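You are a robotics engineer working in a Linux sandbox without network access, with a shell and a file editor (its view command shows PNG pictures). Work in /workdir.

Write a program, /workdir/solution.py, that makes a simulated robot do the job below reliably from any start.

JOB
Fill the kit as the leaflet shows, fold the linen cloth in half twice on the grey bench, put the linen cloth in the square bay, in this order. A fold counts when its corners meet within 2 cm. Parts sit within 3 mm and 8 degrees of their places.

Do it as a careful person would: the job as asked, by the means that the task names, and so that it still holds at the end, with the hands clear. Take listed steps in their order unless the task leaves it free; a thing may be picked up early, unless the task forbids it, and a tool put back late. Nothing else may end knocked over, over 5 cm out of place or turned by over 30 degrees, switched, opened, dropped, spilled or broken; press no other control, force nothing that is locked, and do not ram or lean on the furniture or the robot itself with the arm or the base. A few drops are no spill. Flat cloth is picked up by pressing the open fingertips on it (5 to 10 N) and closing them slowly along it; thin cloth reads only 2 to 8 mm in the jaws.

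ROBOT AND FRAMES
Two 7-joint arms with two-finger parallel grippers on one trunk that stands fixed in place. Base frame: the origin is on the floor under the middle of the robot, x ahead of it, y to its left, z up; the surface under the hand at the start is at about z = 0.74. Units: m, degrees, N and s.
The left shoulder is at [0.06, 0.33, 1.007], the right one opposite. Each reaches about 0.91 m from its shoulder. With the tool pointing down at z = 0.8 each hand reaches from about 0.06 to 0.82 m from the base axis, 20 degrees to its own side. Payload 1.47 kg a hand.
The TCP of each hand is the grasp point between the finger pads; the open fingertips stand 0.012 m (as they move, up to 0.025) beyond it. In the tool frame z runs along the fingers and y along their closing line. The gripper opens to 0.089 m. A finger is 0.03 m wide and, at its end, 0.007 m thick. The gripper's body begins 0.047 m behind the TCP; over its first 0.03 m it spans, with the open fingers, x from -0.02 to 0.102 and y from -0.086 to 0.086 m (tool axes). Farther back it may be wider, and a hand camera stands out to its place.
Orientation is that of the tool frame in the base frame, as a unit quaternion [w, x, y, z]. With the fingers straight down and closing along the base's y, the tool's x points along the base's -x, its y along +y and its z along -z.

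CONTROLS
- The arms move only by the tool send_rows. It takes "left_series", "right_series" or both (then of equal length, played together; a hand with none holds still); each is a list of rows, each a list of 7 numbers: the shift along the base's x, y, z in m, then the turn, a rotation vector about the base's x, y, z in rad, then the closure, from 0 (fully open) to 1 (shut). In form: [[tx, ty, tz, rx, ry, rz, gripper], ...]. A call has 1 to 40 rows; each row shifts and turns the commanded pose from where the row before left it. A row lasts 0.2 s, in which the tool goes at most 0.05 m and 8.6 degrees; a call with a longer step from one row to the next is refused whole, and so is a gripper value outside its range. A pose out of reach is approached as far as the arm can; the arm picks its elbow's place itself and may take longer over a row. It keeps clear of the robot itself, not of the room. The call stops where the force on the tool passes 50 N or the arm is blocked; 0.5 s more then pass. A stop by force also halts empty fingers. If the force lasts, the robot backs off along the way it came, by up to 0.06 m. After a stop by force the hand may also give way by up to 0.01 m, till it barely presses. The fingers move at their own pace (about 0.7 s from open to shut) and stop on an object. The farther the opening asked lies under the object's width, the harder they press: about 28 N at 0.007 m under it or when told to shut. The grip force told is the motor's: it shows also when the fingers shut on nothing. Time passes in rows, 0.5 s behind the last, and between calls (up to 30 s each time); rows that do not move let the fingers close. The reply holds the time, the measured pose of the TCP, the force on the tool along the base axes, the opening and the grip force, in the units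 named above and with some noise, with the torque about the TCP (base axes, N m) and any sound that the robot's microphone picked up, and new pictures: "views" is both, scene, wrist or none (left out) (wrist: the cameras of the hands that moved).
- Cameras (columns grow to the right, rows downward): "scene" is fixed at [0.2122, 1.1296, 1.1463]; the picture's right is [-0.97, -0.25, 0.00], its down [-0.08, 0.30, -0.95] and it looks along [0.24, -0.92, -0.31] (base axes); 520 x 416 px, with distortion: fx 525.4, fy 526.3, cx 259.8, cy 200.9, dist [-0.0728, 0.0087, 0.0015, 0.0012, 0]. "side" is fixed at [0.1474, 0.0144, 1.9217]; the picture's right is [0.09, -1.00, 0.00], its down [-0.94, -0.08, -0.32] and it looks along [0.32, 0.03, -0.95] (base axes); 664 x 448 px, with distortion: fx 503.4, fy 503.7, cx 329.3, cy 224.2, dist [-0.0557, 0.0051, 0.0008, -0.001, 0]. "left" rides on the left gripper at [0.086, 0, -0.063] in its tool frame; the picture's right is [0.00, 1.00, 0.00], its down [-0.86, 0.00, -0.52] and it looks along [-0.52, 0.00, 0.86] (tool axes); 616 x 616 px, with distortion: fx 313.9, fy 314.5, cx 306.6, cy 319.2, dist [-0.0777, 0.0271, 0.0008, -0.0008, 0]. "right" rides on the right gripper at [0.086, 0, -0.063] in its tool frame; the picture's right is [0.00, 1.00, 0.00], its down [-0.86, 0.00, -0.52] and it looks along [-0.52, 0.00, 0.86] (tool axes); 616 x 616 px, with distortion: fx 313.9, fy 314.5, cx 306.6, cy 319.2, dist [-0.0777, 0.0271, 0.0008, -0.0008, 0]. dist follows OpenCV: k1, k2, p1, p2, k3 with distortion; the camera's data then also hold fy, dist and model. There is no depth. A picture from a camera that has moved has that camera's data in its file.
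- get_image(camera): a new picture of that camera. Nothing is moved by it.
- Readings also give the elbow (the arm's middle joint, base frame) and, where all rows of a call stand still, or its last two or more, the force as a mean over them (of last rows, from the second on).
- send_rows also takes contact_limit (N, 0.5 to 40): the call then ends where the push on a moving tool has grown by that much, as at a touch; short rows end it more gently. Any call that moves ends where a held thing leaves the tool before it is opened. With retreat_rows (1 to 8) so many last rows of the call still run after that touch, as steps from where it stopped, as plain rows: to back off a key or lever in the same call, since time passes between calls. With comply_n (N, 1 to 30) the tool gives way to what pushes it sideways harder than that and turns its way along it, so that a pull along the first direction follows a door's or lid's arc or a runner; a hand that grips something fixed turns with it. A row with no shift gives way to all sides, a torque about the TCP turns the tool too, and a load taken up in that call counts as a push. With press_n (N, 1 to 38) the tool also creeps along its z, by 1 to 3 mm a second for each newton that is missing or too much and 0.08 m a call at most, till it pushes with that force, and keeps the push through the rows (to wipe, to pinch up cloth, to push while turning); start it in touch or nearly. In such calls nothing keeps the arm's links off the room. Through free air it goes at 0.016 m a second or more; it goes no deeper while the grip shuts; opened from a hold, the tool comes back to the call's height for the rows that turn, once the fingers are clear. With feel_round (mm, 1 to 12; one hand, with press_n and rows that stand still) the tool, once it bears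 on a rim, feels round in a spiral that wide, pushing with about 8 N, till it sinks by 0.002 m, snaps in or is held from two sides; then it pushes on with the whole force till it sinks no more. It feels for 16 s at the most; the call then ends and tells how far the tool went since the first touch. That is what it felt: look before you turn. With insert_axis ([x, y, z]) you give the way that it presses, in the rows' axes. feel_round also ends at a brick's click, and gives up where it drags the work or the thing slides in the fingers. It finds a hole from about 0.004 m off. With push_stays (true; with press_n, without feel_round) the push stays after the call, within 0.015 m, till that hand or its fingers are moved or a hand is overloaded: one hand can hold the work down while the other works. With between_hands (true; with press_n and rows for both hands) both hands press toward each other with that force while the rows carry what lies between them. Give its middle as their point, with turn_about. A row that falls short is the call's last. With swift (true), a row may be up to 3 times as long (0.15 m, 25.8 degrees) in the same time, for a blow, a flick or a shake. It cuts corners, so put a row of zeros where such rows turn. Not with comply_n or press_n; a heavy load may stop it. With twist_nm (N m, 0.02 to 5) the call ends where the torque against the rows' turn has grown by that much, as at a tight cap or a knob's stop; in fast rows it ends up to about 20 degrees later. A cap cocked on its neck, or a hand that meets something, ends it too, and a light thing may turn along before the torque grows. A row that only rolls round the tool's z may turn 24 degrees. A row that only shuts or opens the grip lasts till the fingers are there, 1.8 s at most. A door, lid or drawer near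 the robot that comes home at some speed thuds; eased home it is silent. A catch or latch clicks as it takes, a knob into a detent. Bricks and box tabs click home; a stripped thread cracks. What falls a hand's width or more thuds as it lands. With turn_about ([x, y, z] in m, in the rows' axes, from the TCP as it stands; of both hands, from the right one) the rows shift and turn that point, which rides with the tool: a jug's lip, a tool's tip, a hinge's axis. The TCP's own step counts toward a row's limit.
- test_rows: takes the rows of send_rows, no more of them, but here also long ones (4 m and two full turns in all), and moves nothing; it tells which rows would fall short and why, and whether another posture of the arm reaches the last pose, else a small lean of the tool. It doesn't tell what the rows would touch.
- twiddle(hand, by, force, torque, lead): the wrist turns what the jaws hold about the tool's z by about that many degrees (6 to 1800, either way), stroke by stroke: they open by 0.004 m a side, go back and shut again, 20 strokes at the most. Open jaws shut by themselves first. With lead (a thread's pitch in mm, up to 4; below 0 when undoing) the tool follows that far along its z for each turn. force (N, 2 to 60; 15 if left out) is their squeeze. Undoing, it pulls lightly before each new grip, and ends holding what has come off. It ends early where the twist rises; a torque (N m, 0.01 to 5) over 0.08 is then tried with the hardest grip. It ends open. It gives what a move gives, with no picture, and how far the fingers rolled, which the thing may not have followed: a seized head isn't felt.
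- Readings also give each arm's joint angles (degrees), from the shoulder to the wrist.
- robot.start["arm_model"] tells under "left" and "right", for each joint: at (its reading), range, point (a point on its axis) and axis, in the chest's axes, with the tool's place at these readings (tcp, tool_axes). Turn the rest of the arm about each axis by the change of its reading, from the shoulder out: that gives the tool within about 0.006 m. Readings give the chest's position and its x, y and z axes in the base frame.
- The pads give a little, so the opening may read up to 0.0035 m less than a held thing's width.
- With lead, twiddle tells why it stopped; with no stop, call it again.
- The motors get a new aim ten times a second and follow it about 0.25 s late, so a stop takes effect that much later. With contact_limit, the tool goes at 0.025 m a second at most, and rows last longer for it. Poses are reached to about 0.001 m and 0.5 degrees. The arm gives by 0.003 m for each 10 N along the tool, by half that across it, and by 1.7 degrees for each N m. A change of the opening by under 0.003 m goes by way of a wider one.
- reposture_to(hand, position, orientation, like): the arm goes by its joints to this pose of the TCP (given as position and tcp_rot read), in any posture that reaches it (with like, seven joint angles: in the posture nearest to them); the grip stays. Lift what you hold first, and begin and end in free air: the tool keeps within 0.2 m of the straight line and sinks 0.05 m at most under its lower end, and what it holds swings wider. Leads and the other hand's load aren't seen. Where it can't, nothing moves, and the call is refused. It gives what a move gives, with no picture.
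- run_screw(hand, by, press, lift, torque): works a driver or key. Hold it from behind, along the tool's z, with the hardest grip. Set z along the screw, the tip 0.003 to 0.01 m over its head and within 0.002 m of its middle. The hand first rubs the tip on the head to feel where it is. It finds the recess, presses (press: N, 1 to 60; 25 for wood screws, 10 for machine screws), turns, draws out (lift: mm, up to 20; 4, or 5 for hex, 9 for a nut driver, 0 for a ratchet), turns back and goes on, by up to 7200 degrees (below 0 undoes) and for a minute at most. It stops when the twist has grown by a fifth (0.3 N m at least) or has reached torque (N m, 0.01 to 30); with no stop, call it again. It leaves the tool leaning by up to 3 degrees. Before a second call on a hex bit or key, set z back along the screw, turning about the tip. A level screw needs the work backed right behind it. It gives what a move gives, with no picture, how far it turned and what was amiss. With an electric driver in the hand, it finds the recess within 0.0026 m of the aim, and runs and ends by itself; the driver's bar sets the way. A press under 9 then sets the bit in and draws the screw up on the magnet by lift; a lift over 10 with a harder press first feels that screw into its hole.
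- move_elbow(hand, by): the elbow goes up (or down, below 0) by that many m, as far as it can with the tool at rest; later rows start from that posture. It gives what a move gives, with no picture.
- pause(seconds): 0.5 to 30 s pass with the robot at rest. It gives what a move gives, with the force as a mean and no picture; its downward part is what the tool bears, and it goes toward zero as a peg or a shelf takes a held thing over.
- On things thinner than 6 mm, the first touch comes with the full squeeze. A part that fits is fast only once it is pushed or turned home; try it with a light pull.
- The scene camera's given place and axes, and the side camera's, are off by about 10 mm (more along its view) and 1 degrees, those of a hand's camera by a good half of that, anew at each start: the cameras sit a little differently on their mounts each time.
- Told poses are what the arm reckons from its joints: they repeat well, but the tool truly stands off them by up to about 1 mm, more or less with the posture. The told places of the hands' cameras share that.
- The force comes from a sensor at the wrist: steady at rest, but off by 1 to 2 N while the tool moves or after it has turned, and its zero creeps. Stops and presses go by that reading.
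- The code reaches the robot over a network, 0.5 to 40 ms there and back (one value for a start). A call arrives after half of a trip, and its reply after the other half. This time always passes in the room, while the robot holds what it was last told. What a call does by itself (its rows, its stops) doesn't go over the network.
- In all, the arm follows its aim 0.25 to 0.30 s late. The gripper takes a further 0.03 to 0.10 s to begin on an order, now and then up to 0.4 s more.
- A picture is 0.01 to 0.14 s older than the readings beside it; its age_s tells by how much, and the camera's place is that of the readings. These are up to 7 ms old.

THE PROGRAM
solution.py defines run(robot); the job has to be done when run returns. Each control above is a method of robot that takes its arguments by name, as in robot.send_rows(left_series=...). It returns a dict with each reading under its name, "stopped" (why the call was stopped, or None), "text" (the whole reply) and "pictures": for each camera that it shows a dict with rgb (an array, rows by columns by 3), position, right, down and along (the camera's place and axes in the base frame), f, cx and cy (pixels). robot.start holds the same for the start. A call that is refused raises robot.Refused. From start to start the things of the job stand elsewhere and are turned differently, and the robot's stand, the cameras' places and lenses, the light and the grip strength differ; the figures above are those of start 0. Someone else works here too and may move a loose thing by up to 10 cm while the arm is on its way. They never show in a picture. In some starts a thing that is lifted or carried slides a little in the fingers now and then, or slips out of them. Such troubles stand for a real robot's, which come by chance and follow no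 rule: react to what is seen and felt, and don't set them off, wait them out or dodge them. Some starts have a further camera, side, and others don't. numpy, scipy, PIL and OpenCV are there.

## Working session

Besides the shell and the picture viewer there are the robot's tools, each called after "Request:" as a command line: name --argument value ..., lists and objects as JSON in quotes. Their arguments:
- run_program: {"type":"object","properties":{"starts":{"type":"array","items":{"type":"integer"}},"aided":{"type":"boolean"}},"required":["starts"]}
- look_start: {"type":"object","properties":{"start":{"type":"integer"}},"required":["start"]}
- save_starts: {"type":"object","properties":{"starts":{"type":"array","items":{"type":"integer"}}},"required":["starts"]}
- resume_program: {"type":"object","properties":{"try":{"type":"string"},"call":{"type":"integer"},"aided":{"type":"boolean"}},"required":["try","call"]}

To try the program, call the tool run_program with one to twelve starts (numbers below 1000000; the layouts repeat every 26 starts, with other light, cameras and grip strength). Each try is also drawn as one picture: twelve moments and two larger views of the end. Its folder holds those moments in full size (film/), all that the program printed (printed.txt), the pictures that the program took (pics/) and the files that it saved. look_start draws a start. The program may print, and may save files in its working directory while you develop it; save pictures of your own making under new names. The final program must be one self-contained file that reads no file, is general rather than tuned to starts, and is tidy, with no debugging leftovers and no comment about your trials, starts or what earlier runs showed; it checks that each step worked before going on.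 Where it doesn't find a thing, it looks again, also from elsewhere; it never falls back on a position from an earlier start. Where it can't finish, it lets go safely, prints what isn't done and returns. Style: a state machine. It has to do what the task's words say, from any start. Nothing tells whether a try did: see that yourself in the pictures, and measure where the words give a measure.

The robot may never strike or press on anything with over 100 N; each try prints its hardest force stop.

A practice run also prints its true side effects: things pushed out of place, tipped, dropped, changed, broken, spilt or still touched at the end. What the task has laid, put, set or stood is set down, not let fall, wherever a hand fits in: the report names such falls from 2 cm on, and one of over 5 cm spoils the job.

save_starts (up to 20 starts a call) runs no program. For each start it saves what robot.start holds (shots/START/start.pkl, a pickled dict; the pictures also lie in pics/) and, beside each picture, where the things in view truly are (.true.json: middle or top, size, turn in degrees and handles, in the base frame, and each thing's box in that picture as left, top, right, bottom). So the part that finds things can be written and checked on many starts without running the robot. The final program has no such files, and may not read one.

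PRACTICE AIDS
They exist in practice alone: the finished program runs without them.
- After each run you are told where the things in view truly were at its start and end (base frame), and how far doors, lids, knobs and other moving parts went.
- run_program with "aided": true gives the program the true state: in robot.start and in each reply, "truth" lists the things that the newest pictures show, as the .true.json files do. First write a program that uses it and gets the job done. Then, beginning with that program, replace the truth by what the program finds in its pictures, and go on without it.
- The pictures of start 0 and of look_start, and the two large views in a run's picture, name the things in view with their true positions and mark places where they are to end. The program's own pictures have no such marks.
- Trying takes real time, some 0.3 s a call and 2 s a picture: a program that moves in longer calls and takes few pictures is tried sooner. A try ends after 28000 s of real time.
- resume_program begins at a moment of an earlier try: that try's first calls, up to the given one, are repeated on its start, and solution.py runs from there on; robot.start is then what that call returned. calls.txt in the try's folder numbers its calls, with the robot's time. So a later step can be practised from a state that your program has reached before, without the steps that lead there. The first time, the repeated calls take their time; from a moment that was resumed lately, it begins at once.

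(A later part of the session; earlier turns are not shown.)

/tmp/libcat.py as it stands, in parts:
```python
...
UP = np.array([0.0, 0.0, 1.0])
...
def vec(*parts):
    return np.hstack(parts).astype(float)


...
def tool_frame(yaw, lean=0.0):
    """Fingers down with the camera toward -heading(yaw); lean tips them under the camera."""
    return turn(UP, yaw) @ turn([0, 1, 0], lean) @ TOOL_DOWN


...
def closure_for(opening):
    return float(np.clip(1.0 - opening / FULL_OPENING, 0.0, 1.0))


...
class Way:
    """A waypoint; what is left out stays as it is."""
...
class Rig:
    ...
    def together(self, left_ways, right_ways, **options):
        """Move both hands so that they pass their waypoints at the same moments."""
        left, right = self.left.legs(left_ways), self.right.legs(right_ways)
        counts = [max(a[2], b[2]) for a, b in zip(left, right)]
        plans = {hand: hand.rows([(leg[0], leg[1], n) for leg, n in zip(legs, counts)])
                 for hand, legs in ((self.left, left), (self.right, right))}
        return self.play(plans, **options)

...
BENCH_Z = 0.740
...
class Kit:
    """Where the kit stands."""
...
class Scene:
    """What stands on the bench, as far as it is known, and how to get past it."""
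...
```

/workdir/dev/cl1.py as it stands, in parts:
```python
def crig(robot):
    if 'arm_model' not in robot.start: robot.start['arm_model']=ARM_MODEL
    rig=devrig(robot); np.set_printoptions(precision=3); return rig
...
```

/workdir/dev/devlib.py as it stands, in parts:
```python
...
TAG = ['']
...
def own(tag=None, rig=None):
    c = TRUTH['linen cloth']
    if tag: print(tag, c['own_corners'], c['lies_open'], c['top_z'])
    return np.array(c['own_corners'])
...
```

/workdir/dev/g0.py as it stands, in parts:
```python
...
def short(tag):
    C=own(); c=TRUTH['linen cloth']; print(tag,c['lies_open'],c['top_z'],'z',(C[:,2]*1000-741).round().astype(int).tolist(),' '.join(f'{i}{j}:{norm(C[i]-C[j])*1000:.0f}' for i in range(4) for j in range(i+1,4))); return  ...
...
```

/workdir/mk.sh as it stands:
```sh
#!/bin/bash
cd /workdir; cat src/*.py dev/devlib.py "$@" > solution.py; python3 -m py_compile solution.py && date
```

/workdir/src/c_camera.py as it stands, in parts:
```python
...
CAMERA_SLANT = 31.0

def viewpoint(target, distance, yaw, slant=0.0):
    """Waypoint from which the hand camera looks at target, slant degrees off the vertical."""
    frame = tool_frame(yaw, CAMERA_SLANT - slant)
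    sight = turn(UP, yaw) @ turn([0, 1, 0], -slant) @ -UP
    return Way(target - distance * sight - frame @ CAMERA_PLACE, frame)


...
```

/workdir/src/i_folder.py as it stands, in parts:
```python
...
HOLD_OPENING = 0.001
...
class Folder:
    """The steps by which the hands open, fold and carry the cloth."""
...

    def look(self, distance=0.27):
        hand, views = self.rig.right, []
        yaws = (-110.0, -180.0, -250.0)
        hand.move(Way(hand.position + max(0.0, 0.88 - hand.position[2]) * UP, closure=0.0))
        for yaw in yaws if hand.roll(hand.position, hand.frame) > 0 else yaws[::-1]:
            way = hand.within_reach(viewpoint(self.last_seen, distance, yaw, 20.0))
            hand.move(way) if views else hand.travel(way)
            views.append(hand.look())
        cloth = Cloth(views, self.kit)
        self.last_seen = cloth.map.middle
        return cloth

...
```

View /workdir/v/a.png

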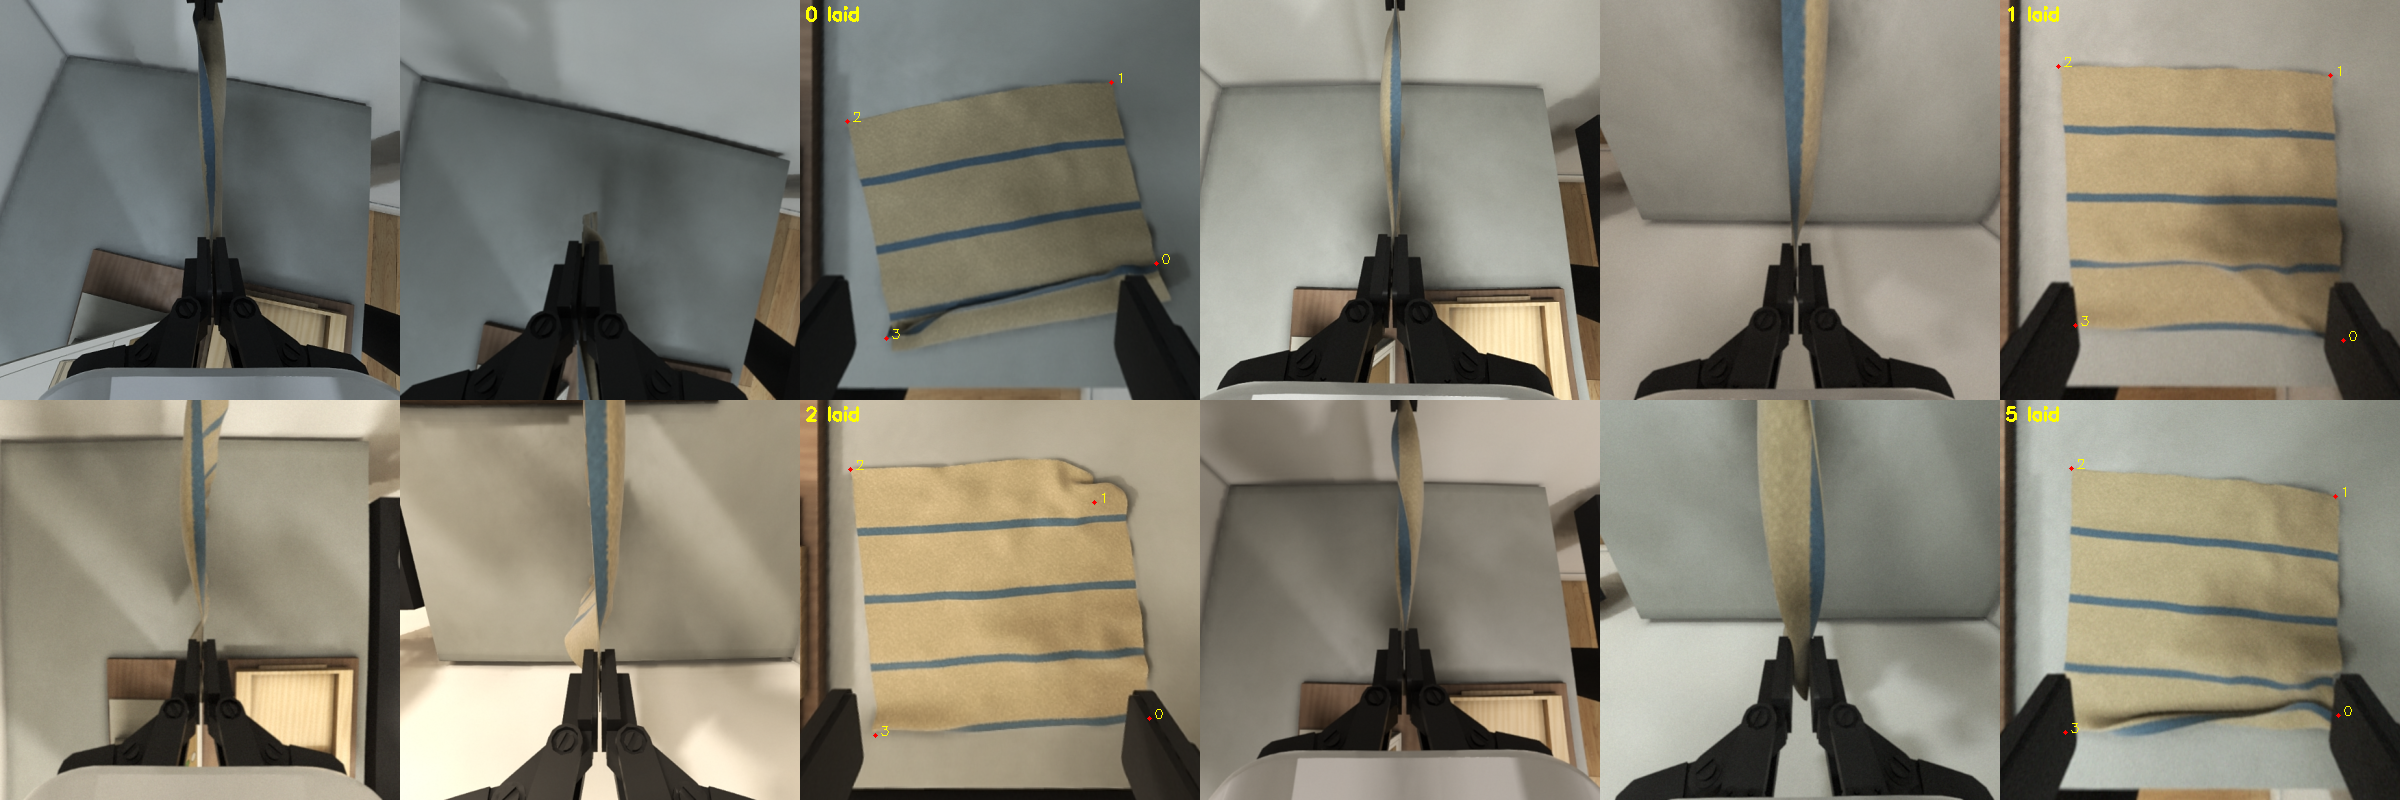

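```bash
cd /workdir && sed -n 30,42p runs/026_start2/calls.txt | tr '\n' ';'; grep CAL runs/026_start*/dev.txt; ./py - <<'E'
s=open('src/c_camera.py').read()
s=s.replace('''def viewpoint(target, distance, yaw, slant=0.0):
    """Waypoint from which the hand camera looks at target, slant degrees off the vertical."""
    frame = tool_frame(yaw, CAMERA_SLANT - slant)''','''def viewpoint(target, distance, yaw, slant=0.0, raised=0.0):
    """Waypoint from which the hand camera sees target slant degrees off the vertical, and raised over its axis."""
    frame = tool_frame(yaw, CAMERA_SLANT - slant - raised)''')
open('src/c_camera.py','w').write(s)
s=open('src/i_folder.py').read()
s=s.replace("def look(self, distance=0.27)","def look(self, distance=0.30)").replace("viewpoint(self.last_seen, distance, yaw, 20.0)","viewpoint(self.last_seen, distance, yaw, 15.0, 12.0)")
open('src/i_folder.py','w').write(s)
E
cat >> dev/g0.py <<'E'
def resumed(robot):
    rig=crig(robot); m,y,e=CAL; rig.right.mount_error=vec(e); F=Folder(rig,Scene(rig,Kit(vec(m),y))); F.last_seen=own().mean(0)*(1,1,0)+BENCH_Z*UP
    for h in (rig.left,rig.right):
        if h.opening<0.012: h.closure=closure_for(HOLD_OPENING)
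    return rig,F
def peek(rig,tag):
    TAG[0]=tag; rig.right.look(); return short(tag)
E
cat > rs <<'E'
#!/bin/bash
# rs run script : build for a resume
cd /workdir; grep CAL runs/$1/dev.txt | sed 's/CAL /CAL=/' > /tmp/cal.py; ./mk.sh dev/arm.py dev/cl1.py dev/g0.py /tmp/cal.py $2
E
chmod +x rs; cat > dev/g3.py <<'E'
@guarded
def run(robot):
    rig,F=resumed(robot); L,R=rig.left,rig.right; peek(rig,'hang')
    def both(*shifts,**k):
        l,r=L.position.copy(),R.position.copy()
        rig.together([Way(l+vec(s),step=st) for *s,st in shifts],[Way(r+vec(s),step=st) for *s,st in shifts],**k)
    both(*[(-0.10,0,0,0.15),(-0.1,0,0,1),(0,0,0,0.15),(0,0,0,1)]*3,swift=True); peek(rig,'xshake')
    both(*[(0,0,-0.14,0.15),(0,0,-0.14,1),(0,0,0,0.15),(0,0,0,1)]*0,(-0.03,0,0.0,0.02))
    both(*[(0,0,0.10,0.15),(0,0,0.1,1),(0,0,0,0.15),(0,0,0,1)]*3,swift=True); peek(rig,'zshake')
    both((0.05,0,0,0.02)); both((-0.02,0,-0.035,0.01),(-0.06,0,-0.07,0.01)); peek(rig,'touch')
    both((-0.18,0,0,0.015)); peek(rig,'drag')
    both((0,0,0.08,0.02)); peek(rig,'up')
E
./rs 026_start2 dev/g3.py
```

```text
30 58.0 s send_rows;31 62.9 s send_rows;32 70.4 s send_rows;33 71.4 s pause;34 71.4 s get_image;35 72.4 s pause;36 72.4 s get_image;37 79.1 s send_rows;38 82.2 s send_rows;39 83.2 s send_rows;40 85.3 s reposture_to;41 86.5 s send_rows;42 88.2 s reposture_to;runs/026_start0/dev.txt:CAL ([0.51133, 0.07812], -0.115, [0.0075, -0.00091, 0.0022, 0.00025, 0.00769, -0.00494])
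runs/026_start1/dev.txt:CAL ([0.46114, 0.12662], -0.221, [0.00095, -0.0027, -0.0074, 0.00544, 0.00844, 0.00229])
runs/026_start2/dev.txt:CAL ([0.36283, 0.07798], 0.034, [0.00082, -0.00368, 0.00407, 0.01075, -0.00473, 0.00695])
runs/026_start5/dev.txt:CAL ([0.46218, 0.17676], -0.139, [-0.00042, 0.00101, 0.00021, -3e-05, -0.00017, 0.01338])
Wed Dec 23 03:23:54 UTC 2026
```

Request:
resume_program --try "026_start2" --call 36 --aided true

```text
start 2: the program ran to its end; ended at 95 s after 19 calls; force stops 0; side effects: linen is still touched; picture: runs/027_start2/film.png
truly, at the start (base frame, m): green gel jar middle [0.2, 0.454, 0.76], turned 131.0 degrees; blue gel jar middle [0.199, 0.259, 0.76], turned 169.0 degrees; pink gel jar middle [0.48, 0.487, 0.76], turned -24.0 degrees; purple gel jar middle [0.326, 0.443, 0.766], turned -90.0 degrees; beige gel jar middle [0.392, 0.505, 0.754], turned -85.0 degrees; ring mould middle [0.366, 0.33, 0.763], turned -70.0 degrees; mixing beaker middle [0.383, 0.424, 0.772], turned 170.0 degrees; gloss bottle middle [0.295, 0.376, 0.791], turned 142.0 degrees; yellow tint bottle middle [0.297, 0.496, 0.775], turned 105.0 degrees; red tint bottle middle [0.521, 0.418, 0.787], turned 25.0 degrees; small resin bottle middle [0.468, 0.34, 0.799], turned 2.0 degrees; linen cloth middle [0.431, -0.292, 0.754], its own corners [[0.472, -0.403, 0.741], [0.442, -0.321, 0.741], [0.407, -0.197, 0.741], [0.318, -0.243, 0.741]], 27% lying open; grey bench top [0.585, 0.205, 0.74], turned -90.0 degrees; square bay top [0.362, -0.006, 0.757], turned -90.0 degrees; class kit leaflet middle [0.644, 0.175, 0.885], turned -90.0 degrees; class kit middle [0.362, 0.077, 0.762], turned -90.0 degrees
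truly, at the end (base frame, m): green gel jar middle [0.2, 0.454, 0.76], turned 131.0 degrees; blue gel jar middle [0.199, 0.259, 0.76], turned 169.0 degrees; pink gel jar middle [0.48, 0.487, 0.76], turned -24.0 degrees; purple gel jar middle [0.326, 0.443, 0.766], turned -90.0 degrees; beige gel jar middle [0.392, 0.505, 0.754], turned -85.0 degrees; ring mould middle [0.366, 0.33, 0.763], turned -70.0 degrees; mixing beaker middle [0.383, 0.424, 0.772], turned 170.0 degrees; gloss bottle middle [0.295, 0.376, 0.791], turned 142.0 degrees; yellow tint bottle middle [0.297, 0.496, 0.775], turned 105.0 degrees; red tint bottle middle [0.521, 0.418, 0.787], turned 25.0 degrees; small resin bottle middle [0.468, 0.34, 0.799], turned 2.0 degrees; linen cloth middle [0.334, -0.299, 0.923], its own corners [[0.331, -0.445, 1.042], [0.328, -0.417, 0.788], [0.342, -0.162, 0.791], [0.329, -0.173, 1.034]], 9% lying open; grey bench top [0.585, 0.205, 0.74], turned -90.0 degrees; square bay top [0.362, -0.006, 0.757], turned -90.0 degrees; class kit middle [0.362, 0.077, 0.762], turned -90.0 degrees
```

```bash
cd /workdir && ./show "" 0 3 450
```

```text
hang 0.1 1.044 z [289, 39, 40, 285] 01:255 02:373 03:271 12:234 13:333 23:247
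xshake 0.09 1.044 z [290, 36, 41, 285] 01:259 02:380 03:273 12:243 13:336 23:248
zshake 0.09 1.045 z [290, 37, 39, 283] 01:256 02:378 03:274 12:247 13:342 23:244
touch 0.17 0.975 z [220, 0, 1, 213] 01:224 02:358 03:274 12:243 13:318 23:215
drag 0.3 0.976 z [221, 0, 0, 213] 01:235 02:374 03:274 12:269 13:336 23:224
up 0.09 1.056 z [301, 47, 50, 293] 01:256 02:378 03:272 12:255 13:346 23:244
```

View /workdir/v/a.png

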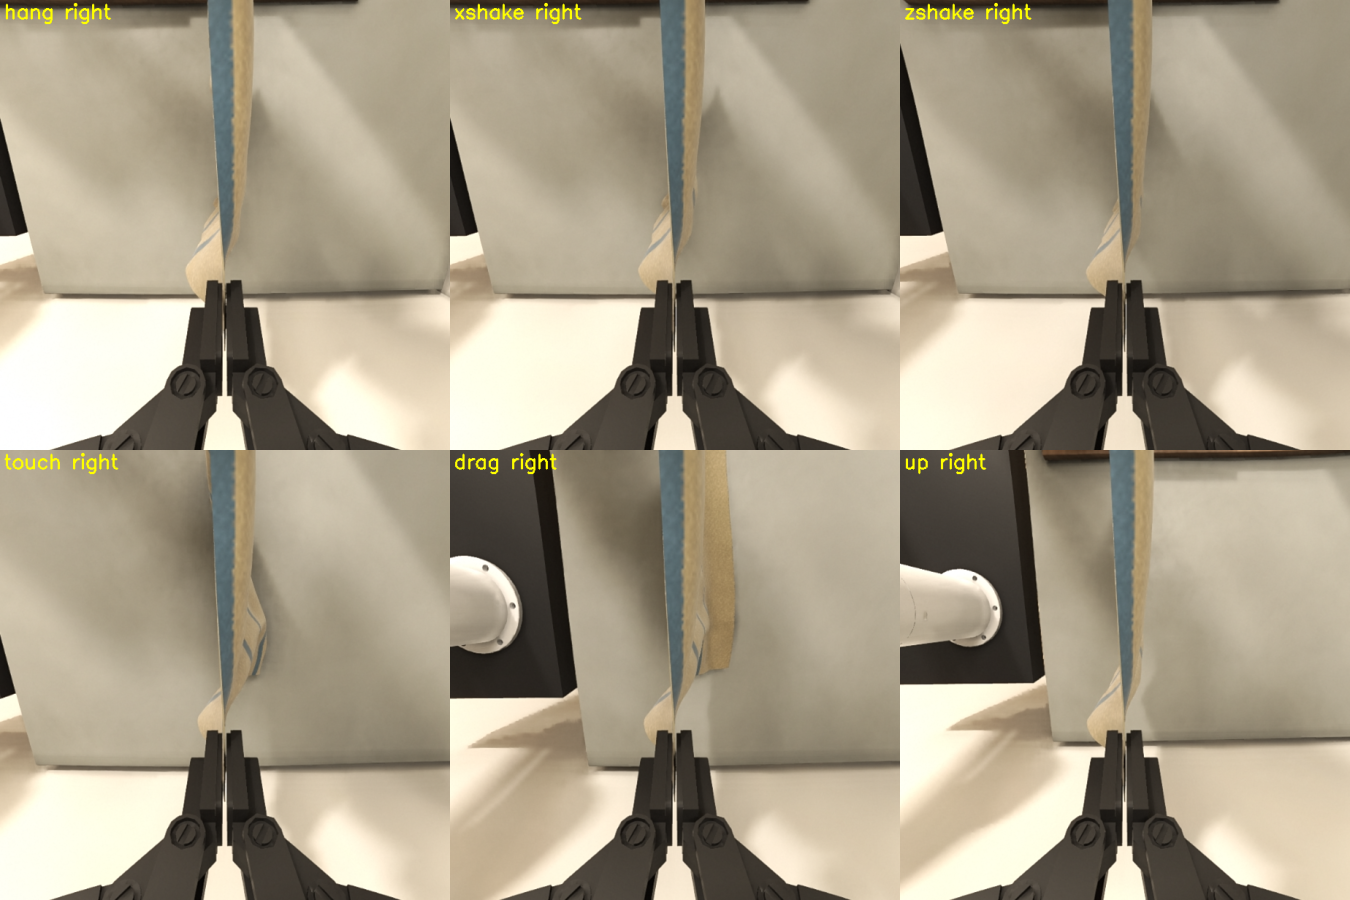

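```bash
cd /workdir && wc -l src/*.py dev/*.py && cat src/a_base.py src/b_motion.py
```

```text
    87 src/a_base.py
   269 src/b_motion.py
   107 src/c_camera.py
   231 src/d_kit.py
   241 src/e_parts.py
   173 src/f_plan.py
   181 src/g_filler.py
   144 src/h_cloth.py
   177 src/i_folder.py
   124 src/z_job.py
     2 dev/arm.py
    57 dev/cl0.py
    17 dev/cl1.py
    38 dev/devlib.py
    26 dev/e1.py
    14 dev/e10.py
    27 dev/e2.py
    16 dev/e3.py
    30 dev/e4.py
    15 dev/e5.py
    15 dev/e6.py
    28 dev/e7.py
    22 dev/e8.py
    18 dev/e9.py
    16 dev/f1.py
    19 dev/f2.py
    45 dev/g0.py
    10 dev/g1.py
     7 dev/g2.py
    12 dev/g3.py
    43 dev/k1.py
    39 dev/k2.py
    26 dev/kin.py
    49 dev/lib0.py
    23 dev/n1.py
    35 dev/s1.py
    20 dev/s2.py
    24 dev/t_col.py
    35 dev/t_parts.py
    26 dev/t_plan.py
  2488 total
"""Fill the class kit, fold the linen cloth twice and lay it in the square bay.

The job runs as a state machine (class Job, at the end).  Everything is found
with the two hand cameras, which are first calibrated on the kit's pockets.
Lengths are in metres and angles in degrees unless a name says otherwise.
"""
import itertools
from collections import Counter
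from dataclasses import dataclass, replace
from enum import Enum, auto
from functools import cached_property, lru_cache

import cv2
import numpy as np
from scipy import ndimage
from scipy.optimize import least_squares
from scipy.spatial.transform import Rotation


class Trouble(Exception):
    """A step did not work; the state machine decides what follows."""


# --------------------------------------------------------------------------
# Geometry
# --------------------------------------------------------------------------

UP = np.array([0.0, 0.0, 1.0])
TOOL_DOWN = np.diag([-1.0, 1.0, -1.0])


def vec(*parts):
    return np.hstack(parts).astype(float)


def norm(v):
    return np.linalg.norm(v, axis=-1)


def unit(v):
    v = np.asarray(v, float)
    return v / np.maximum(norm(v), 1e-12)[..., None]


def wrap(angle):
    return (angle + 180.0) % 360.0 - 180.0


def bearing(v):
    return np.degrees(np.arctan2(v[1], v[0]))


def heading(angle):
    return np.array([np.cos(np.radians(angle)), np.sin(np.radians(angle)), 0.0])


def angle_between(a, b):
    return np.degrees(np.arccos(np.clip(unit(a) @ unit(b), -1.0, 1.0)))


def turn(axis, angle):
    return from_rotvec(unit(axis) * np.radians(angle))


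def from_rotvec(v):
    return cv2.Rodrigues(np.asarray(v, float))[0]


def to_rotvec(matrix):
    return Rotation.from_matrix(matrix).as_rotvec()


def swing(a, b):
    """Rotation vector of the least turn that takes direction a to direction b."""
    return unit(np.cross(a, b)) * np.radians(angle_between(a, b))


def tool_frame(yaw, lean=0.0):
    """Fingers down with the camera toward -heading(yaw); lean tips them under the camera."""
    return turn(UP, yaw) @ turn([0, 1, 0], lean) @ TOOL_DOWN


def yaw_and_swing(frame):
    tip = swing(-UP, frame[:, 2])
    return bearing(-(from_rotvec(-tip) @ frame)[:, 0]), tip


# --------------------------------------------------------------------------
# Arms
# --------------------------------------------------------------------------

FULL_OPENING = 0.0887
TIP_BEYOND_TCP = 0.025
WRIST_BEHIND_TCP = 0.247
WRIST_OFFSET = 0.076
WRIST_RANGE = (0.165, 0.640)
ROW_SHIFT = 0.04
ROW_TURN = 8.0
ROWS_PER_CALL = 40


def closure_for(opening):
    return float(np.clip(1.0 - opening / FULL_OPENING, 0.0, 1.0))


def tip_beyond(opening):
    """The fingers swing: the wider they stand, the less they reach beyond the TCP."""
    return TIP_BEYOND_TCP - 9.3 * (opening / 2 - 0.007) ** 2


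def gripper_boxes(opening):
    """The gripper as boxes in the tool frame, each as its low and its high corner."""
    half, tip = opening / 2, tip_beyond(opening)
    finger = [((-0.0155, half, tip - 0.010), (0.0155, half + 0.0075, tip)),
              ((-0.0160, half, tip - 0.050), (0.0160, half + 0.0135, tip - 0.010)),
              ((-0.0160, half, tip - 0.058), (0.0160, half + 0.0300, tip - 0.044)),
              ((-0.0160, half, tip - 0.100), (0.0160, half + 0.0500, tip - 0.056))]
    mirrored = [((low[0], -high[1], low[2]), (high[0], -low[1], high[2])) for low, high in finger]
    body = [((-0.024, -0.052, -0.080), (0.024, 0.052, -0.046)),
            ((-0.057, -0.052, -0.250), (0.060, 0.052, -0.078)),
            ((0.060, -0.026, -0.120), (0.106, 0.026, -0.060))]
    return np.array(finger + mirrored + body)


def gripper_points(position, frame, opening):
    boxes = gripper_boxes(opening)
    shares = np.array(list(itertools.product((0, 0.25, 0.5, 0.75, 1), (0, 0.5, 1), (0, 0.5, 1))))
    return position + (boxes[:, :1] + shares * (boxes[:, 1:] - boxes[:, :1])).reshape(-1, 3) @ frame.T


class Chain:
    """An arm's joints, from the model that the robot tells at the start."""

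    def __init__(self, model, chest):
        self.rest = vec(model["at"])
        self.points = np.array(model["point"]) + vec(chest)
        self.axes = unit(model["axis"])
        self.limits = np.array(model["range"]).T
        self.tcp, self.frame = vec(model["tcp"]) + vec(chest), np.array(model["tool_axes"]).T

    def pose(self, angles):
        """Place and frame of the tool, and point and axis of each joint."""
        frame, shift, points, axes = np.eye(3), np.zeros(3), [], []
        for point, axis, angle in zip(self.points, self.axes, angles - self.rest):
            points.append(frame @ point + shift)
            axes.append(frame @ axis)
            frame = frame @ turn(axis, angle)
            shift = points[-1] - frame @ point
        return frame @ self.tcp + shift, frame @ self.frame, np.array(points), np.array(axes)

    def solve(self, position, frame, angles, free=np.ones(7)):
        """Joint angles for a pose, found from the given ones; None if there are none."""
        for _ in range(60):
            at, turned, points, axes = self.pose(angles)
            error = vec(position - at, 0.3 * to_rotvec(frame @ turned.T))
            if norm(error) < 1e-3:
                return angles
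            jacobian = np.vstack([np.cross(axes, at - points).T, 0.3 * axes.T]) * free
            step = jacobian.T @ np.linalg.solve(jacobian @ jacobian.T + 1e-4 * np.eye(6), error)
            angles = np.clip(angles + np.degrees(step) * min(1.0, 0.3 / (abs(step).max() + 1e-9)), *self.limits)
        return None

    def elbow(self, angles):
        return self.pose(angles)[2][2]


@dataclass
class Way:
    """A waypoint; what is left out stays as it is."""
    position: np.ndarray = None
    frame: np.ndarray = None
    closure: float = None
    step: float = ROW_SHIFT
    rows: int = 1


class Hand:
    """One arm with its gripper and camera; keeps track of the commanded pose."""

    def __init__(self, rig, side):
        self.rig, self.side = rig, side
        model = rig.state["arm_model"][side]
        self.chain = Chain(model, rig.state["chest position"])
        self.shoulder = self.chain.points[0]
        self.mirror = np.sign(self.chain.axes[0, 2])
        self.closure = closure_for(self.opening)
        self.mount_error, self.colour_cast = np.zeros(6), np.zeros(2)
        self.resync()

    def reading(self, name):
        return np.array(self.rig.state[f"{self.side}_{name}"], float)

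    @property
    def opening(self):
        return float(self.reading("opening"))

    @property
    def force(self):
        return self.reading("contact_force")

    def measured(self):
        w, x, y, z = self.reading("tcp_rot")
        return self.reading("position"), Rotation.from_quat([x, y, z, w]).as_matrix()

    def resync(self):
        self.position, self.frame = self.measured()

    def azimuth(self, position, frame):
        return bearing(position - WRIST_BEHIND_TCP * frame[:, 2] - self.shoulder)

    def roll(self, position, frame):
        """How far a pose turns the last joint from the middle of its range."""
        return wrap(yaw_and_swing(frame)[0] - self.azimuth(position, frame) - 180.0)

    def reach_margin(self, position, frame):
        """Distance by which a pose lies inside the arm's range."""
        along = frame[:, 2]
        arm = position - WRIST_BEHIND_TCP * along - self.shoulder
        ahead = arm @ along
        span = np.hypot(ahead, norm(arm - ahead * along) - WRIST_OFFSET)
        return min(span - WRIST_RANGE[0], WRIST_RANGE[1] - span)

    def can_take(self, position, frame, margin=0.0):
        return self.reach_margin(position, frame) > margin and abs(self.roll(position, frame)) < 155.0

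    def within_reach(self, way, margin=0.02):
        """The waypoint, drawn in or out as far as the arm's range asks."""
        outward = heading(bearing(way.position - self.shoulder))
        for shift in sorted(np.arange(-0.3, 0.2, 0.01), key=abs):
            if self.reach_margin(way.position + shift * outward, way.frame) > margin:
                return replace(way, position=way.position + shift * outward)
        raise Trouble("a pose was out of reach")

    def legs(self, ways):
        """Start and end of each leg, with yaws unwound so that the last joint stays in range."""
        yaw, tip = yaw_and_swing(self.frame)
        middle = self.azimuth(self.position, self.frame) - 180.0
        guess = middle - self.mirror * self.reading("joint angles")[6]
        here = vec(self.position, guess + wrap(yaw - guess), tip, self.closure)
        frame, legs = self.frame, []
        for way in ways:
            there = here.copy()
            if way.position is not None:
                there[:3] = way.position
            if way.frame is not None:
                frame = way.frame
                yaw, there[4:7] = yaw_and_swing(frame)
                middle += wrap(self.azimuth(there[:3], frame) - 180.0 - middle)
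                there[3] = middle + wrap(yaw - middle)
            if way.closure is not None:
                there[7] = way.closure
            turned = abs(there[3] - here[3]) + np.degrees(norm(there[4:7] - here[4:7]))
            count = max(way.rows, norm(there[:3] - here[:3]) / way.step, turned / ROW_TURN)
            legs.append((here, there, int(np.ceil(count - 1e-6))))
            here = there
        return legs

    def rows(self, legs):
        """Rows for send_rows, each with the commanded pose it leads to."""
        position, frame, rows = self.position, self.frame, []
        for here, there, count in legs:
            for share in np.arange(1, count + 1) / count:
                at = here + (there - here) * share
                new_frame = from_rotvec(at[4:7]) @ tool_frame(at[3])
                row = vec(at[:3] - position, to_rotvec(new_frame @ frame.T), np.clip(at[7], 0.0, 1.0))
                position, frame = at[:3], new_frame
                rows.append((row.tolist(), position, frame))
        return rows

    def move(self, *ways, **options):
        return self.rig.play({self: self.rows(self.legs(ways))}, **options)

    def easy_posture(self, position, frame):
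        """Joint angles for a pose, with the elbow high and not outside the shoulder."""
        def awkwardness(angles):
            elbow = self.chain.elbow(angles) - self.shoulder
            return 4.0 * max(0.0, -self.mirror * elbow[1]) + abs(angles[2]) / 1000.0

        azimuth, roll = self.azimuth(position, frame), self.roll(position, frame)
        postures = []
        for twist in (0.0, -20.0, 20.0, -40.0, 40.0):
            guess = vec(self.mirror * azimuth - twist, 0, twist, 90, 0, 80, -self.mirror * roll)
            postures.append(self.chain.solve(position, frame, guess, free=vec(1, 1, 0, 1, 1, 1, 1)))
        return min((angles for angles in postures if angles is not None), key=awkwardness, default=None)

    def travel(self, way):
        """A long move through free air that ends in an easy posture."""
        angles = self.easy_posture(way.position, way.frame)
        if angles is None:
            raise Trouble("a pose was out of reach")
        x, y, z, w = Rotation.from_matrix(way.frame).as_quat()
        try:
            reply = self.rig.note(self.rig.robot.reposture_to(
                hand=self.side, position=way.position.tolist(), orientation=[w, x, y, z], like=angles.tolist()))
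        except self.rig.robot.Refused as refusal:
            raise Trouble(f"move refused: {refusal}") from None
        self.resync()
        if reply["stopped"]:
            raise Trouble(reply["stopped"])

    def feasible(self, *ways):
        rows = [row for row, _, _ in self.rows(self.legs(ways))][:ROWS_PER_CALL]
        reply = self.rig.robot.test_rows(**{f"{self.side}_series": rows})
        return "would fall short" not in reply["text"]

    def look(self):
        self.rig.wait(0.5)
        reply = self.rig.note(self.rig.robot.get_image(camera=self.side))
        return View(reply["pictures"][self.side], self)


class Rig:
    """The robot with its latest readings."""

    def __init__(self, robot):
        self.robot = robot
        self.state = dict(robot.start)
        self.left, self.right = Hand(self, "left"), Hand(self, "right")

    def note(self, reply):
        self.state.update(reply)
        return reply

    def wait(self, seconds):
        self.note(self.robot.pause(seconds=seconds))

    def together(self, left_ways, right_ways, **options):
        """Move both hands so that they pass their waypoints at the same moments."""
        left, right = self.left.legs(left_ways), self.right.legs(right_ways)
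        counts = [max(a[2], b[2]) for a, b in zip(left, right)]
        plans = {hand: hand.rows([(leg[0], leg[1], n) for leg, n in zip(legs, counts)])
                 for hand, legs in ((self.left, left), (self.right, right))}
        return self.play(plans, **options)

    def play(self, plans, **options):
        """Send the rows.  True where a touch that was asked for ended the move."""
        for first in range(0, len(next(iter(plans.values()))), ROWS_PER_CALL):
            part = {hand: rows[first:first + ROWS_PER_CALL] for hand, rows in plans.items()}
            series = {f"{hand.side}_series": [row[0] for row in rows] for hand, rows in part.items()}
            try:
                reply = self.note(self.robot.send_rows(views="none", **series, **options))
            except self.robot.Refused as refusal:
                raise Trouble(f"move refused: {refusal}") from None
            short = "out of reach" in reply["text"]
            for hand, rows in part.items():
                row, hand.position, hand.frame = rows[-1]
                hand.closure = row[6]
                if reply["stopped"] or short or "press_n" in options:
                    hand.resync()
            if reply["stopped"] and ("as much as was asked" in reply["stopped"] or "feel_round" in options):
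                return True
            if reply["stopped"] or short:
                raise Trouble(reply["stopped"] or "a pose was out of reach")
        return False
```

```bash
cd /workdir && cat src/c_camera.py src/h_cloth.py
```

```text
# --------------------------------------------------------------------------
# Cameras
# --------------------------------------------------------------------------

CAMERA_PLACE = np.array([0.086, 0.0, -0.063])
CAMERA_SLANT = 31.0


def viewpoint(target, distance, yaw, slant=0.0, raised=0.0):
    """Waypoint from which the hand camera sees target slant degrees off the vertical, and raised over its axis."""
    frame = tool_frame(yaw, CAMERA_SLANT - slant - raised)
    sight = turn(UP, yaw) @ turn([0, 1, 0], -slant) @ -UP
    return Way(target - distance * sight - frame @ CAMERA_PLACE, frame)


class View:
    """A picture from a hand camera, placed with that hand's calibration."""

    def __init__(self, picture, hand):
        self.rgb = np.ascontiguousarray(picture["rgb"][:, :, :3])
        self.hand = hand
        self.tool_position, self.tool_frame = hand.measured()
        self.opening = hand.opening
        self.told_place = vec(picture["position"])
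        axes = np.array([picture["right"], picture["down"], picture["along"]], float).T
        self.told_axes = Rotation.from_matrix(axes).as_matrix()
        self.focal = vec(picture["f"], picture.get("fy", picture["f"]))
        self.centre = vec(picture["cx"], picture["cy"])
        self.distortion = vec(picture.get("dist", np.zeros(5)))
        self.calibrate(hand.mount_error)

    def calibrate(self, error):
        self.place = self.told_place + self.told_axes @ error[:3]
        self.axes = self.told_axes @ from_rotvec(error[3:6])

    def project(self, points):
        local = (np.asarray(points) - self.place) @ self.axes
        depth = np.maximum(local[..., 2], 1e-3)
        x, y = np.clip(local[..., 0] / depth, -3, 3), np.clip(local[..., 1] / depth, -3, 3)
        k1, k2, p1, p2, k3 = self.distortion
        square = np.minimum(x * x + y * y, 2.5)
        radial = 1 + square * (k1 + square * (k2 + square * k3))
        bent = np.stack([x * radial + 2 * p1 * x * y + p2 * (square + 2 * x * x),
                         y * radial + p1 * (square + 2 * y * y) + 2 * p2 * x * y], -1)
        return bent * self.focal + self.centre

    def rays(self, pixels):
        pixels = np.asarray(pixels, float)
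        matrix = np.array([[self.focal[0], 0, self.centre[0]], [0, self.focal[1], self.centre[1]], [0, 0, 1]])
        flat = cv2.undistortPoints(pixels.reshape(-1, 1, 2), matrix, self.distortion).reshape(-1, 2)
        local = np.column_stack([flat, np.ones(len(flat))])
        return unit(local @ self.axes.T).reshape(*pixels.shape[:-1], 3)

    def on_level(self, pixels, z):
        rays = self.rays(pixels)
        return self.place + rays * ((z - self.place[2]) / np.minimum(rays[..., 2], -1e-3))[..., None]

    @cached_property
    def clear(self):
        """1 where the picture shows the room, 0 on its border and on the hand's own gripper."""
        mask = np.zeros(self.rgb.shape[:2], np.float32)
        mask[4:-4, 4:-4] = 1.0
        for box in gripper_boxes(self.opening)[:-2]:
            corners = np.array(list(itertools.product(*(box + [[-0.001], [0.001]]).T)))
            corners[:, 2] = np.maximum(corners[:, 2], -0.07)
            pixels = self.project(self.tool_position + corners @ self.tool_frame.T)
            cv2.fillConvexPoly(mask, cv2.convexHull(pixels.astype(np.int32)), 0.0)
        return mask

    @cached_property
    def smooth(self):
        return blur(self.rgb.astype(np.float32), 0.7)

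    @cached_property
    def tones(self):
        """The picture in tones(), less the colour cast and its general brightness."""
        picture = tones(self.smooth)
        level = np.percentile(picture[::4, ::4, 0][self.clear[::4, ::4] > 0], 65)
        return picture - np.float32([level, *self.hand.colour_cast])

    def sample(self, image, points):
        return sample(image, self.project(points))


def tones(rgb):
    """Brightness and two colour axes, in which a colour cast is a mere offset."""
    red, green, blue = np.moveaxis(np.log(np.asarray(rgb, np.float32) + 12.0), -1, 0)
    return np.stack([(red + green + blue) / 3.0, 2.0 * (red - green), 2.0 * (blue - green)], -1)


def ramp(values, zero_at, one_at):
    return np.clip((values - zero_at) / (one_at - zero_at), 0.0, 1.0)


def blur(image, sigma):
    return cv2.GaussianBlur(image, (0, 0), sigma)


def sample(image, pixels):
    """Bilinear values at (column, row) places; zero outside the image."""
    flat = np.asarray(pixels, np.float32).reshape(-1, 2)
    padded = np.zeros((-(-len(flat) // 1024), 1024, 2), np.float32)
    padded.reshape(-1, 2)[:len(flat)] = flat
    values = cv2.remap(image, padded, None, cv2.INTER_LINEAR)
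    return values.reshape(-1, *image.shape[2:])[:len(flat)].reshape(np.shape(pixels)[:-1] + image.shape[2:])


# --------------------------------------------------------------------------
# Seeing the cloth
# --------------------------------------------------------------------------

CLOTH_SIDE = 0.268
CELL = 0.001
MAP_ORIGIN = np.array([BENCH_FRONT + 0.002, BENCH_END + 0.01])
TAN_HUE = (0.19, -0.335)
BLUE_HUE = (-0.34, 0.30)


@dataclass
class Corner:
    """A corner of the cloth's outline, with the directions of its two edges."""
    tip: np.ndarray
    edges: np.ndarray  # the bluer one first
    blue: np.ndarray  # for each edge, how much of it is lined by a stripe
    score: float

    @property
    def inward(self):
        return unit(self.edges.sum(0))

    @property
    def striped(self):
        return self.blue[0] > 0.6 and self.blue[1] < 0.5


def disc(radius):
    return cv2.getStructuringElement(cv2.MORPH_ELLIPSE, (2 * radius + 1,) * 2)


def bench_hue(hues):
    """The greyest of the frequent hues."""
    if len(hues) < 100:
        raise Trouble("the bench does not show")
    tries = hues[::len(hues) // 50]
    counts = np.sum(norm(hues - tries[:, None]) < 0.08, 1)
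    frequent = tries[counts > 0.3 * counts.max()]
    best = frequent[norm(frequent - (0.05, -0.15)).argmin()]
    return np.median(hues[norm(hues - best) < 0.15], 0)


class ClothMap:
    """The bench right of the kit from above: where it shows, where there is cloth, and where its stripes."""

    def __init__(self, kit, shown, cloth, blue):
        self.kit, self.shown, self.cloth, self.blue = kit, shown, cloth, blue
        mask = cv2.morphologyEx(np.uint8(cloth > 0.5), cv2.MORPH_OPEN, disc(1))
        contours = cv2.findContours(mask, cv2.RETR_EXTERNAL, cv2.CHAIN_APPROX_NONE)[0]
        contour = max(contours, key=cv2.contourArea, default=np.zeros((1, 1, 2), np.int32))
        self.mask = cv2.drawContours(np.zeros_like(mask), [contour], 0, 1, -1)
        self.area = self.mask.sum() * CELL ** 2
        if self.area < 0.004:
            raise Trouble("the cloth does not show")
        self.outline = self.to_base(contour[:, 0])
        self.middle = self.to_base(np.argwhere(self.mask).mean(0)[::-1])

    @classmethod
    def of_view(cls, view, kit):
        ground = kit.to_base(level_grid(np.arange(MAP_ORIGIN[0], 0.40, CELL), np.arange(MAP_ORIGIN[1], -0.10, CELL), 0.0))
        ground[..., 2] = kit.surface(ground) + 0.001
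        shown = (view.sample(view.clear, ground) > 0.99) & (kit.surface(ground, 0.003) <= BOARD_Z)
        hue = view.sample(view.tones, ground)[..., 1:]
        hue = hue - bench_hue(hue[shown & (ground[..., 2] < BOARD_Z)][::20])
        redder_than_tan = hue @ unit((-TAN_HUE[1], TAN_HUE[0]))
        tan = ramp(hue @ unit(TAN_HUE) / norm(TAN_HUE), 0.25, 0.75)
        tan *= ramp(redder_than_tan, np.where(kit.surface(ground, 0.012) > BENCH_Z, 0.16, 0.5), 0.08)
        blue = ramp(hue @ unit(BLUE_HUE) / norm(BLUE_HUE), 0.2, 0.6)
        return cls(kit, shown, cv2.morphologyEx(np.maximum(tan, blue), cv2.MORPH_CLOSE, disc(2)) * shown, blue * shown)

    @classmethod
    def agreed(cls, maps):
        """What several maps have in common."""
        looks = np.sum([each.shown for each in maps], 0)
        cloth = np.min([np.where(each.shown, each.cloth, looks > 0) for each in maps], 0)
        return cls(maps[0].kit, looks > 0, cloth, np.sum([each.blue for each in maps], 0) / np.maximum(looks, 1))

    def to_base(self, pixels):
        places = MAP_ORIGIN + CELL * np.asarray(pixels, float)[..., ::-1]
        return self.kit.to_base(np.concatenate([places, np.full_like(places[..., :1], BENCH_Z)], -1))

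    def at(self, image, points):
        return sample(np.float32(image), ((self.kit.from_base(points)[..., :2] - MAP_ORIGIN) / CELL)[..., ::-1])

    @cached_property
    def corners(self):
        """The corners of the outline that are about right-angled, the most clear-cut first."""
        path = ndimage.gaussian_filter1d(self.outline, 1.0, 0, mode="wrap")
        lengths = np.cumsum(norm(path - np.roll(path, 1, 0)))
        reach, found = np.arange(0.004, 0.0221, 0.001), []
        for here in np.arange(0.0, lengths[-1], 0.0015):
            arms = np.stack([np.interp(here + np.outer((-1, 1), reach), lengths, axis, period=lengths[-1])
                             for axis in path.T], -1)
            middles, edges = arms.mean(1), unit(np.einsum("ijk,j->ik", arms, reach - reach.mean()))
            angle = angle_between(*edges)
            if not 45.0 < angle < 120.0:
                continue
            along = np.linalg.solve(np.column_stack([edges[0, :2], -edges[1, :2]]), (middles[1] - middles[0])[:2])
            tip = middles[0] + along[0] * edges[0]
            inward = unit(edges.sum(0))
            if self.at(self.mask, tip + 0.012 * inward) < 0.5 or self.at(self.shown, tip + 0.01 * circle(8)).min() < 0.5:
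                continue
            crooked = np.sqrt(np.mean(norm(np.cross(arms - middles[:, None], edges[:, None])) ** 2))
            flaws = vec((angle - 85.0) / 30.0, crooked / 0.001, norm(self.outline - tip).min() / 0.004)
            sideways = unit(inward - (edges @ inward)[:, None] * edges)
            blue = self.at(self.blue, tip + edges[:, None] * (reach + 0.004)[:, None] + 0.0035 * sideways[:, None]).mean(1)
            order = np.argsort(-blue)
            found.append(Corner(tip, edges[order], blue[order], float(np.exp(-0.5 * flaws @ flaws))))
        corners = []
        for corner in sorted(found, key=lambda corner: -corner.score):
            if all(norm(corner.tip - other.tip) > 0.015 for other in corners):
                corners.append(corner)
        return corners


class Cloth:
    """The cloth as several views show it."""

    def __init__(self, views, kit):
        self.views, self.maps = views, [ClothMap.of_view(view, kit) for view in views]
        self.map = ClothMap.agreed(self.maps)

    @cached_property
    def corners(self):
        """Corners that the views agree on, each at its height over the bench, the most clear-cut first."""
        heights, found = np.arange(0.0, 0.04, 0.001), []
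        sightings = [(corner, view, corner.tip + np.outer(heights / (view.place[2] - BENCH_Z), view.place - corner.tip))
                     for view, each in zip(self.views, self.maps) for corner in each.corners]
        for corner, _, ray in sightings:
            support = np.array([other.score * np.exp(-0.5 * (norm(other_ray - ray) / 0.004) ** 2)
                                * (other.inward @ corner.inward > 0.7) for other, _, other_ray in sightings])
            level = np.argmax(support.sum(0) - heights)
            weights = support[:, level] / support[:, level].sum()
            tip, blue = (weights @ np.array(values) for values in zip(*((s[2][level], s[0].blue) for s in sightings)))
            score = support[:, level].sum() / len(self.views) * np.exp(-heights[level] / 0.04)
            found.append((score + 0.1 * corner.score, Corner(tip, corner.edges, blue, score)))
        corners = []
        for _, corner in sorted(found, key=lambda entry: -entry[0]):
            if all(norm((corner.tip - other.tip)[:2]) > 0.02 for other in corners):
                corners.append(corner)
        return corners
```

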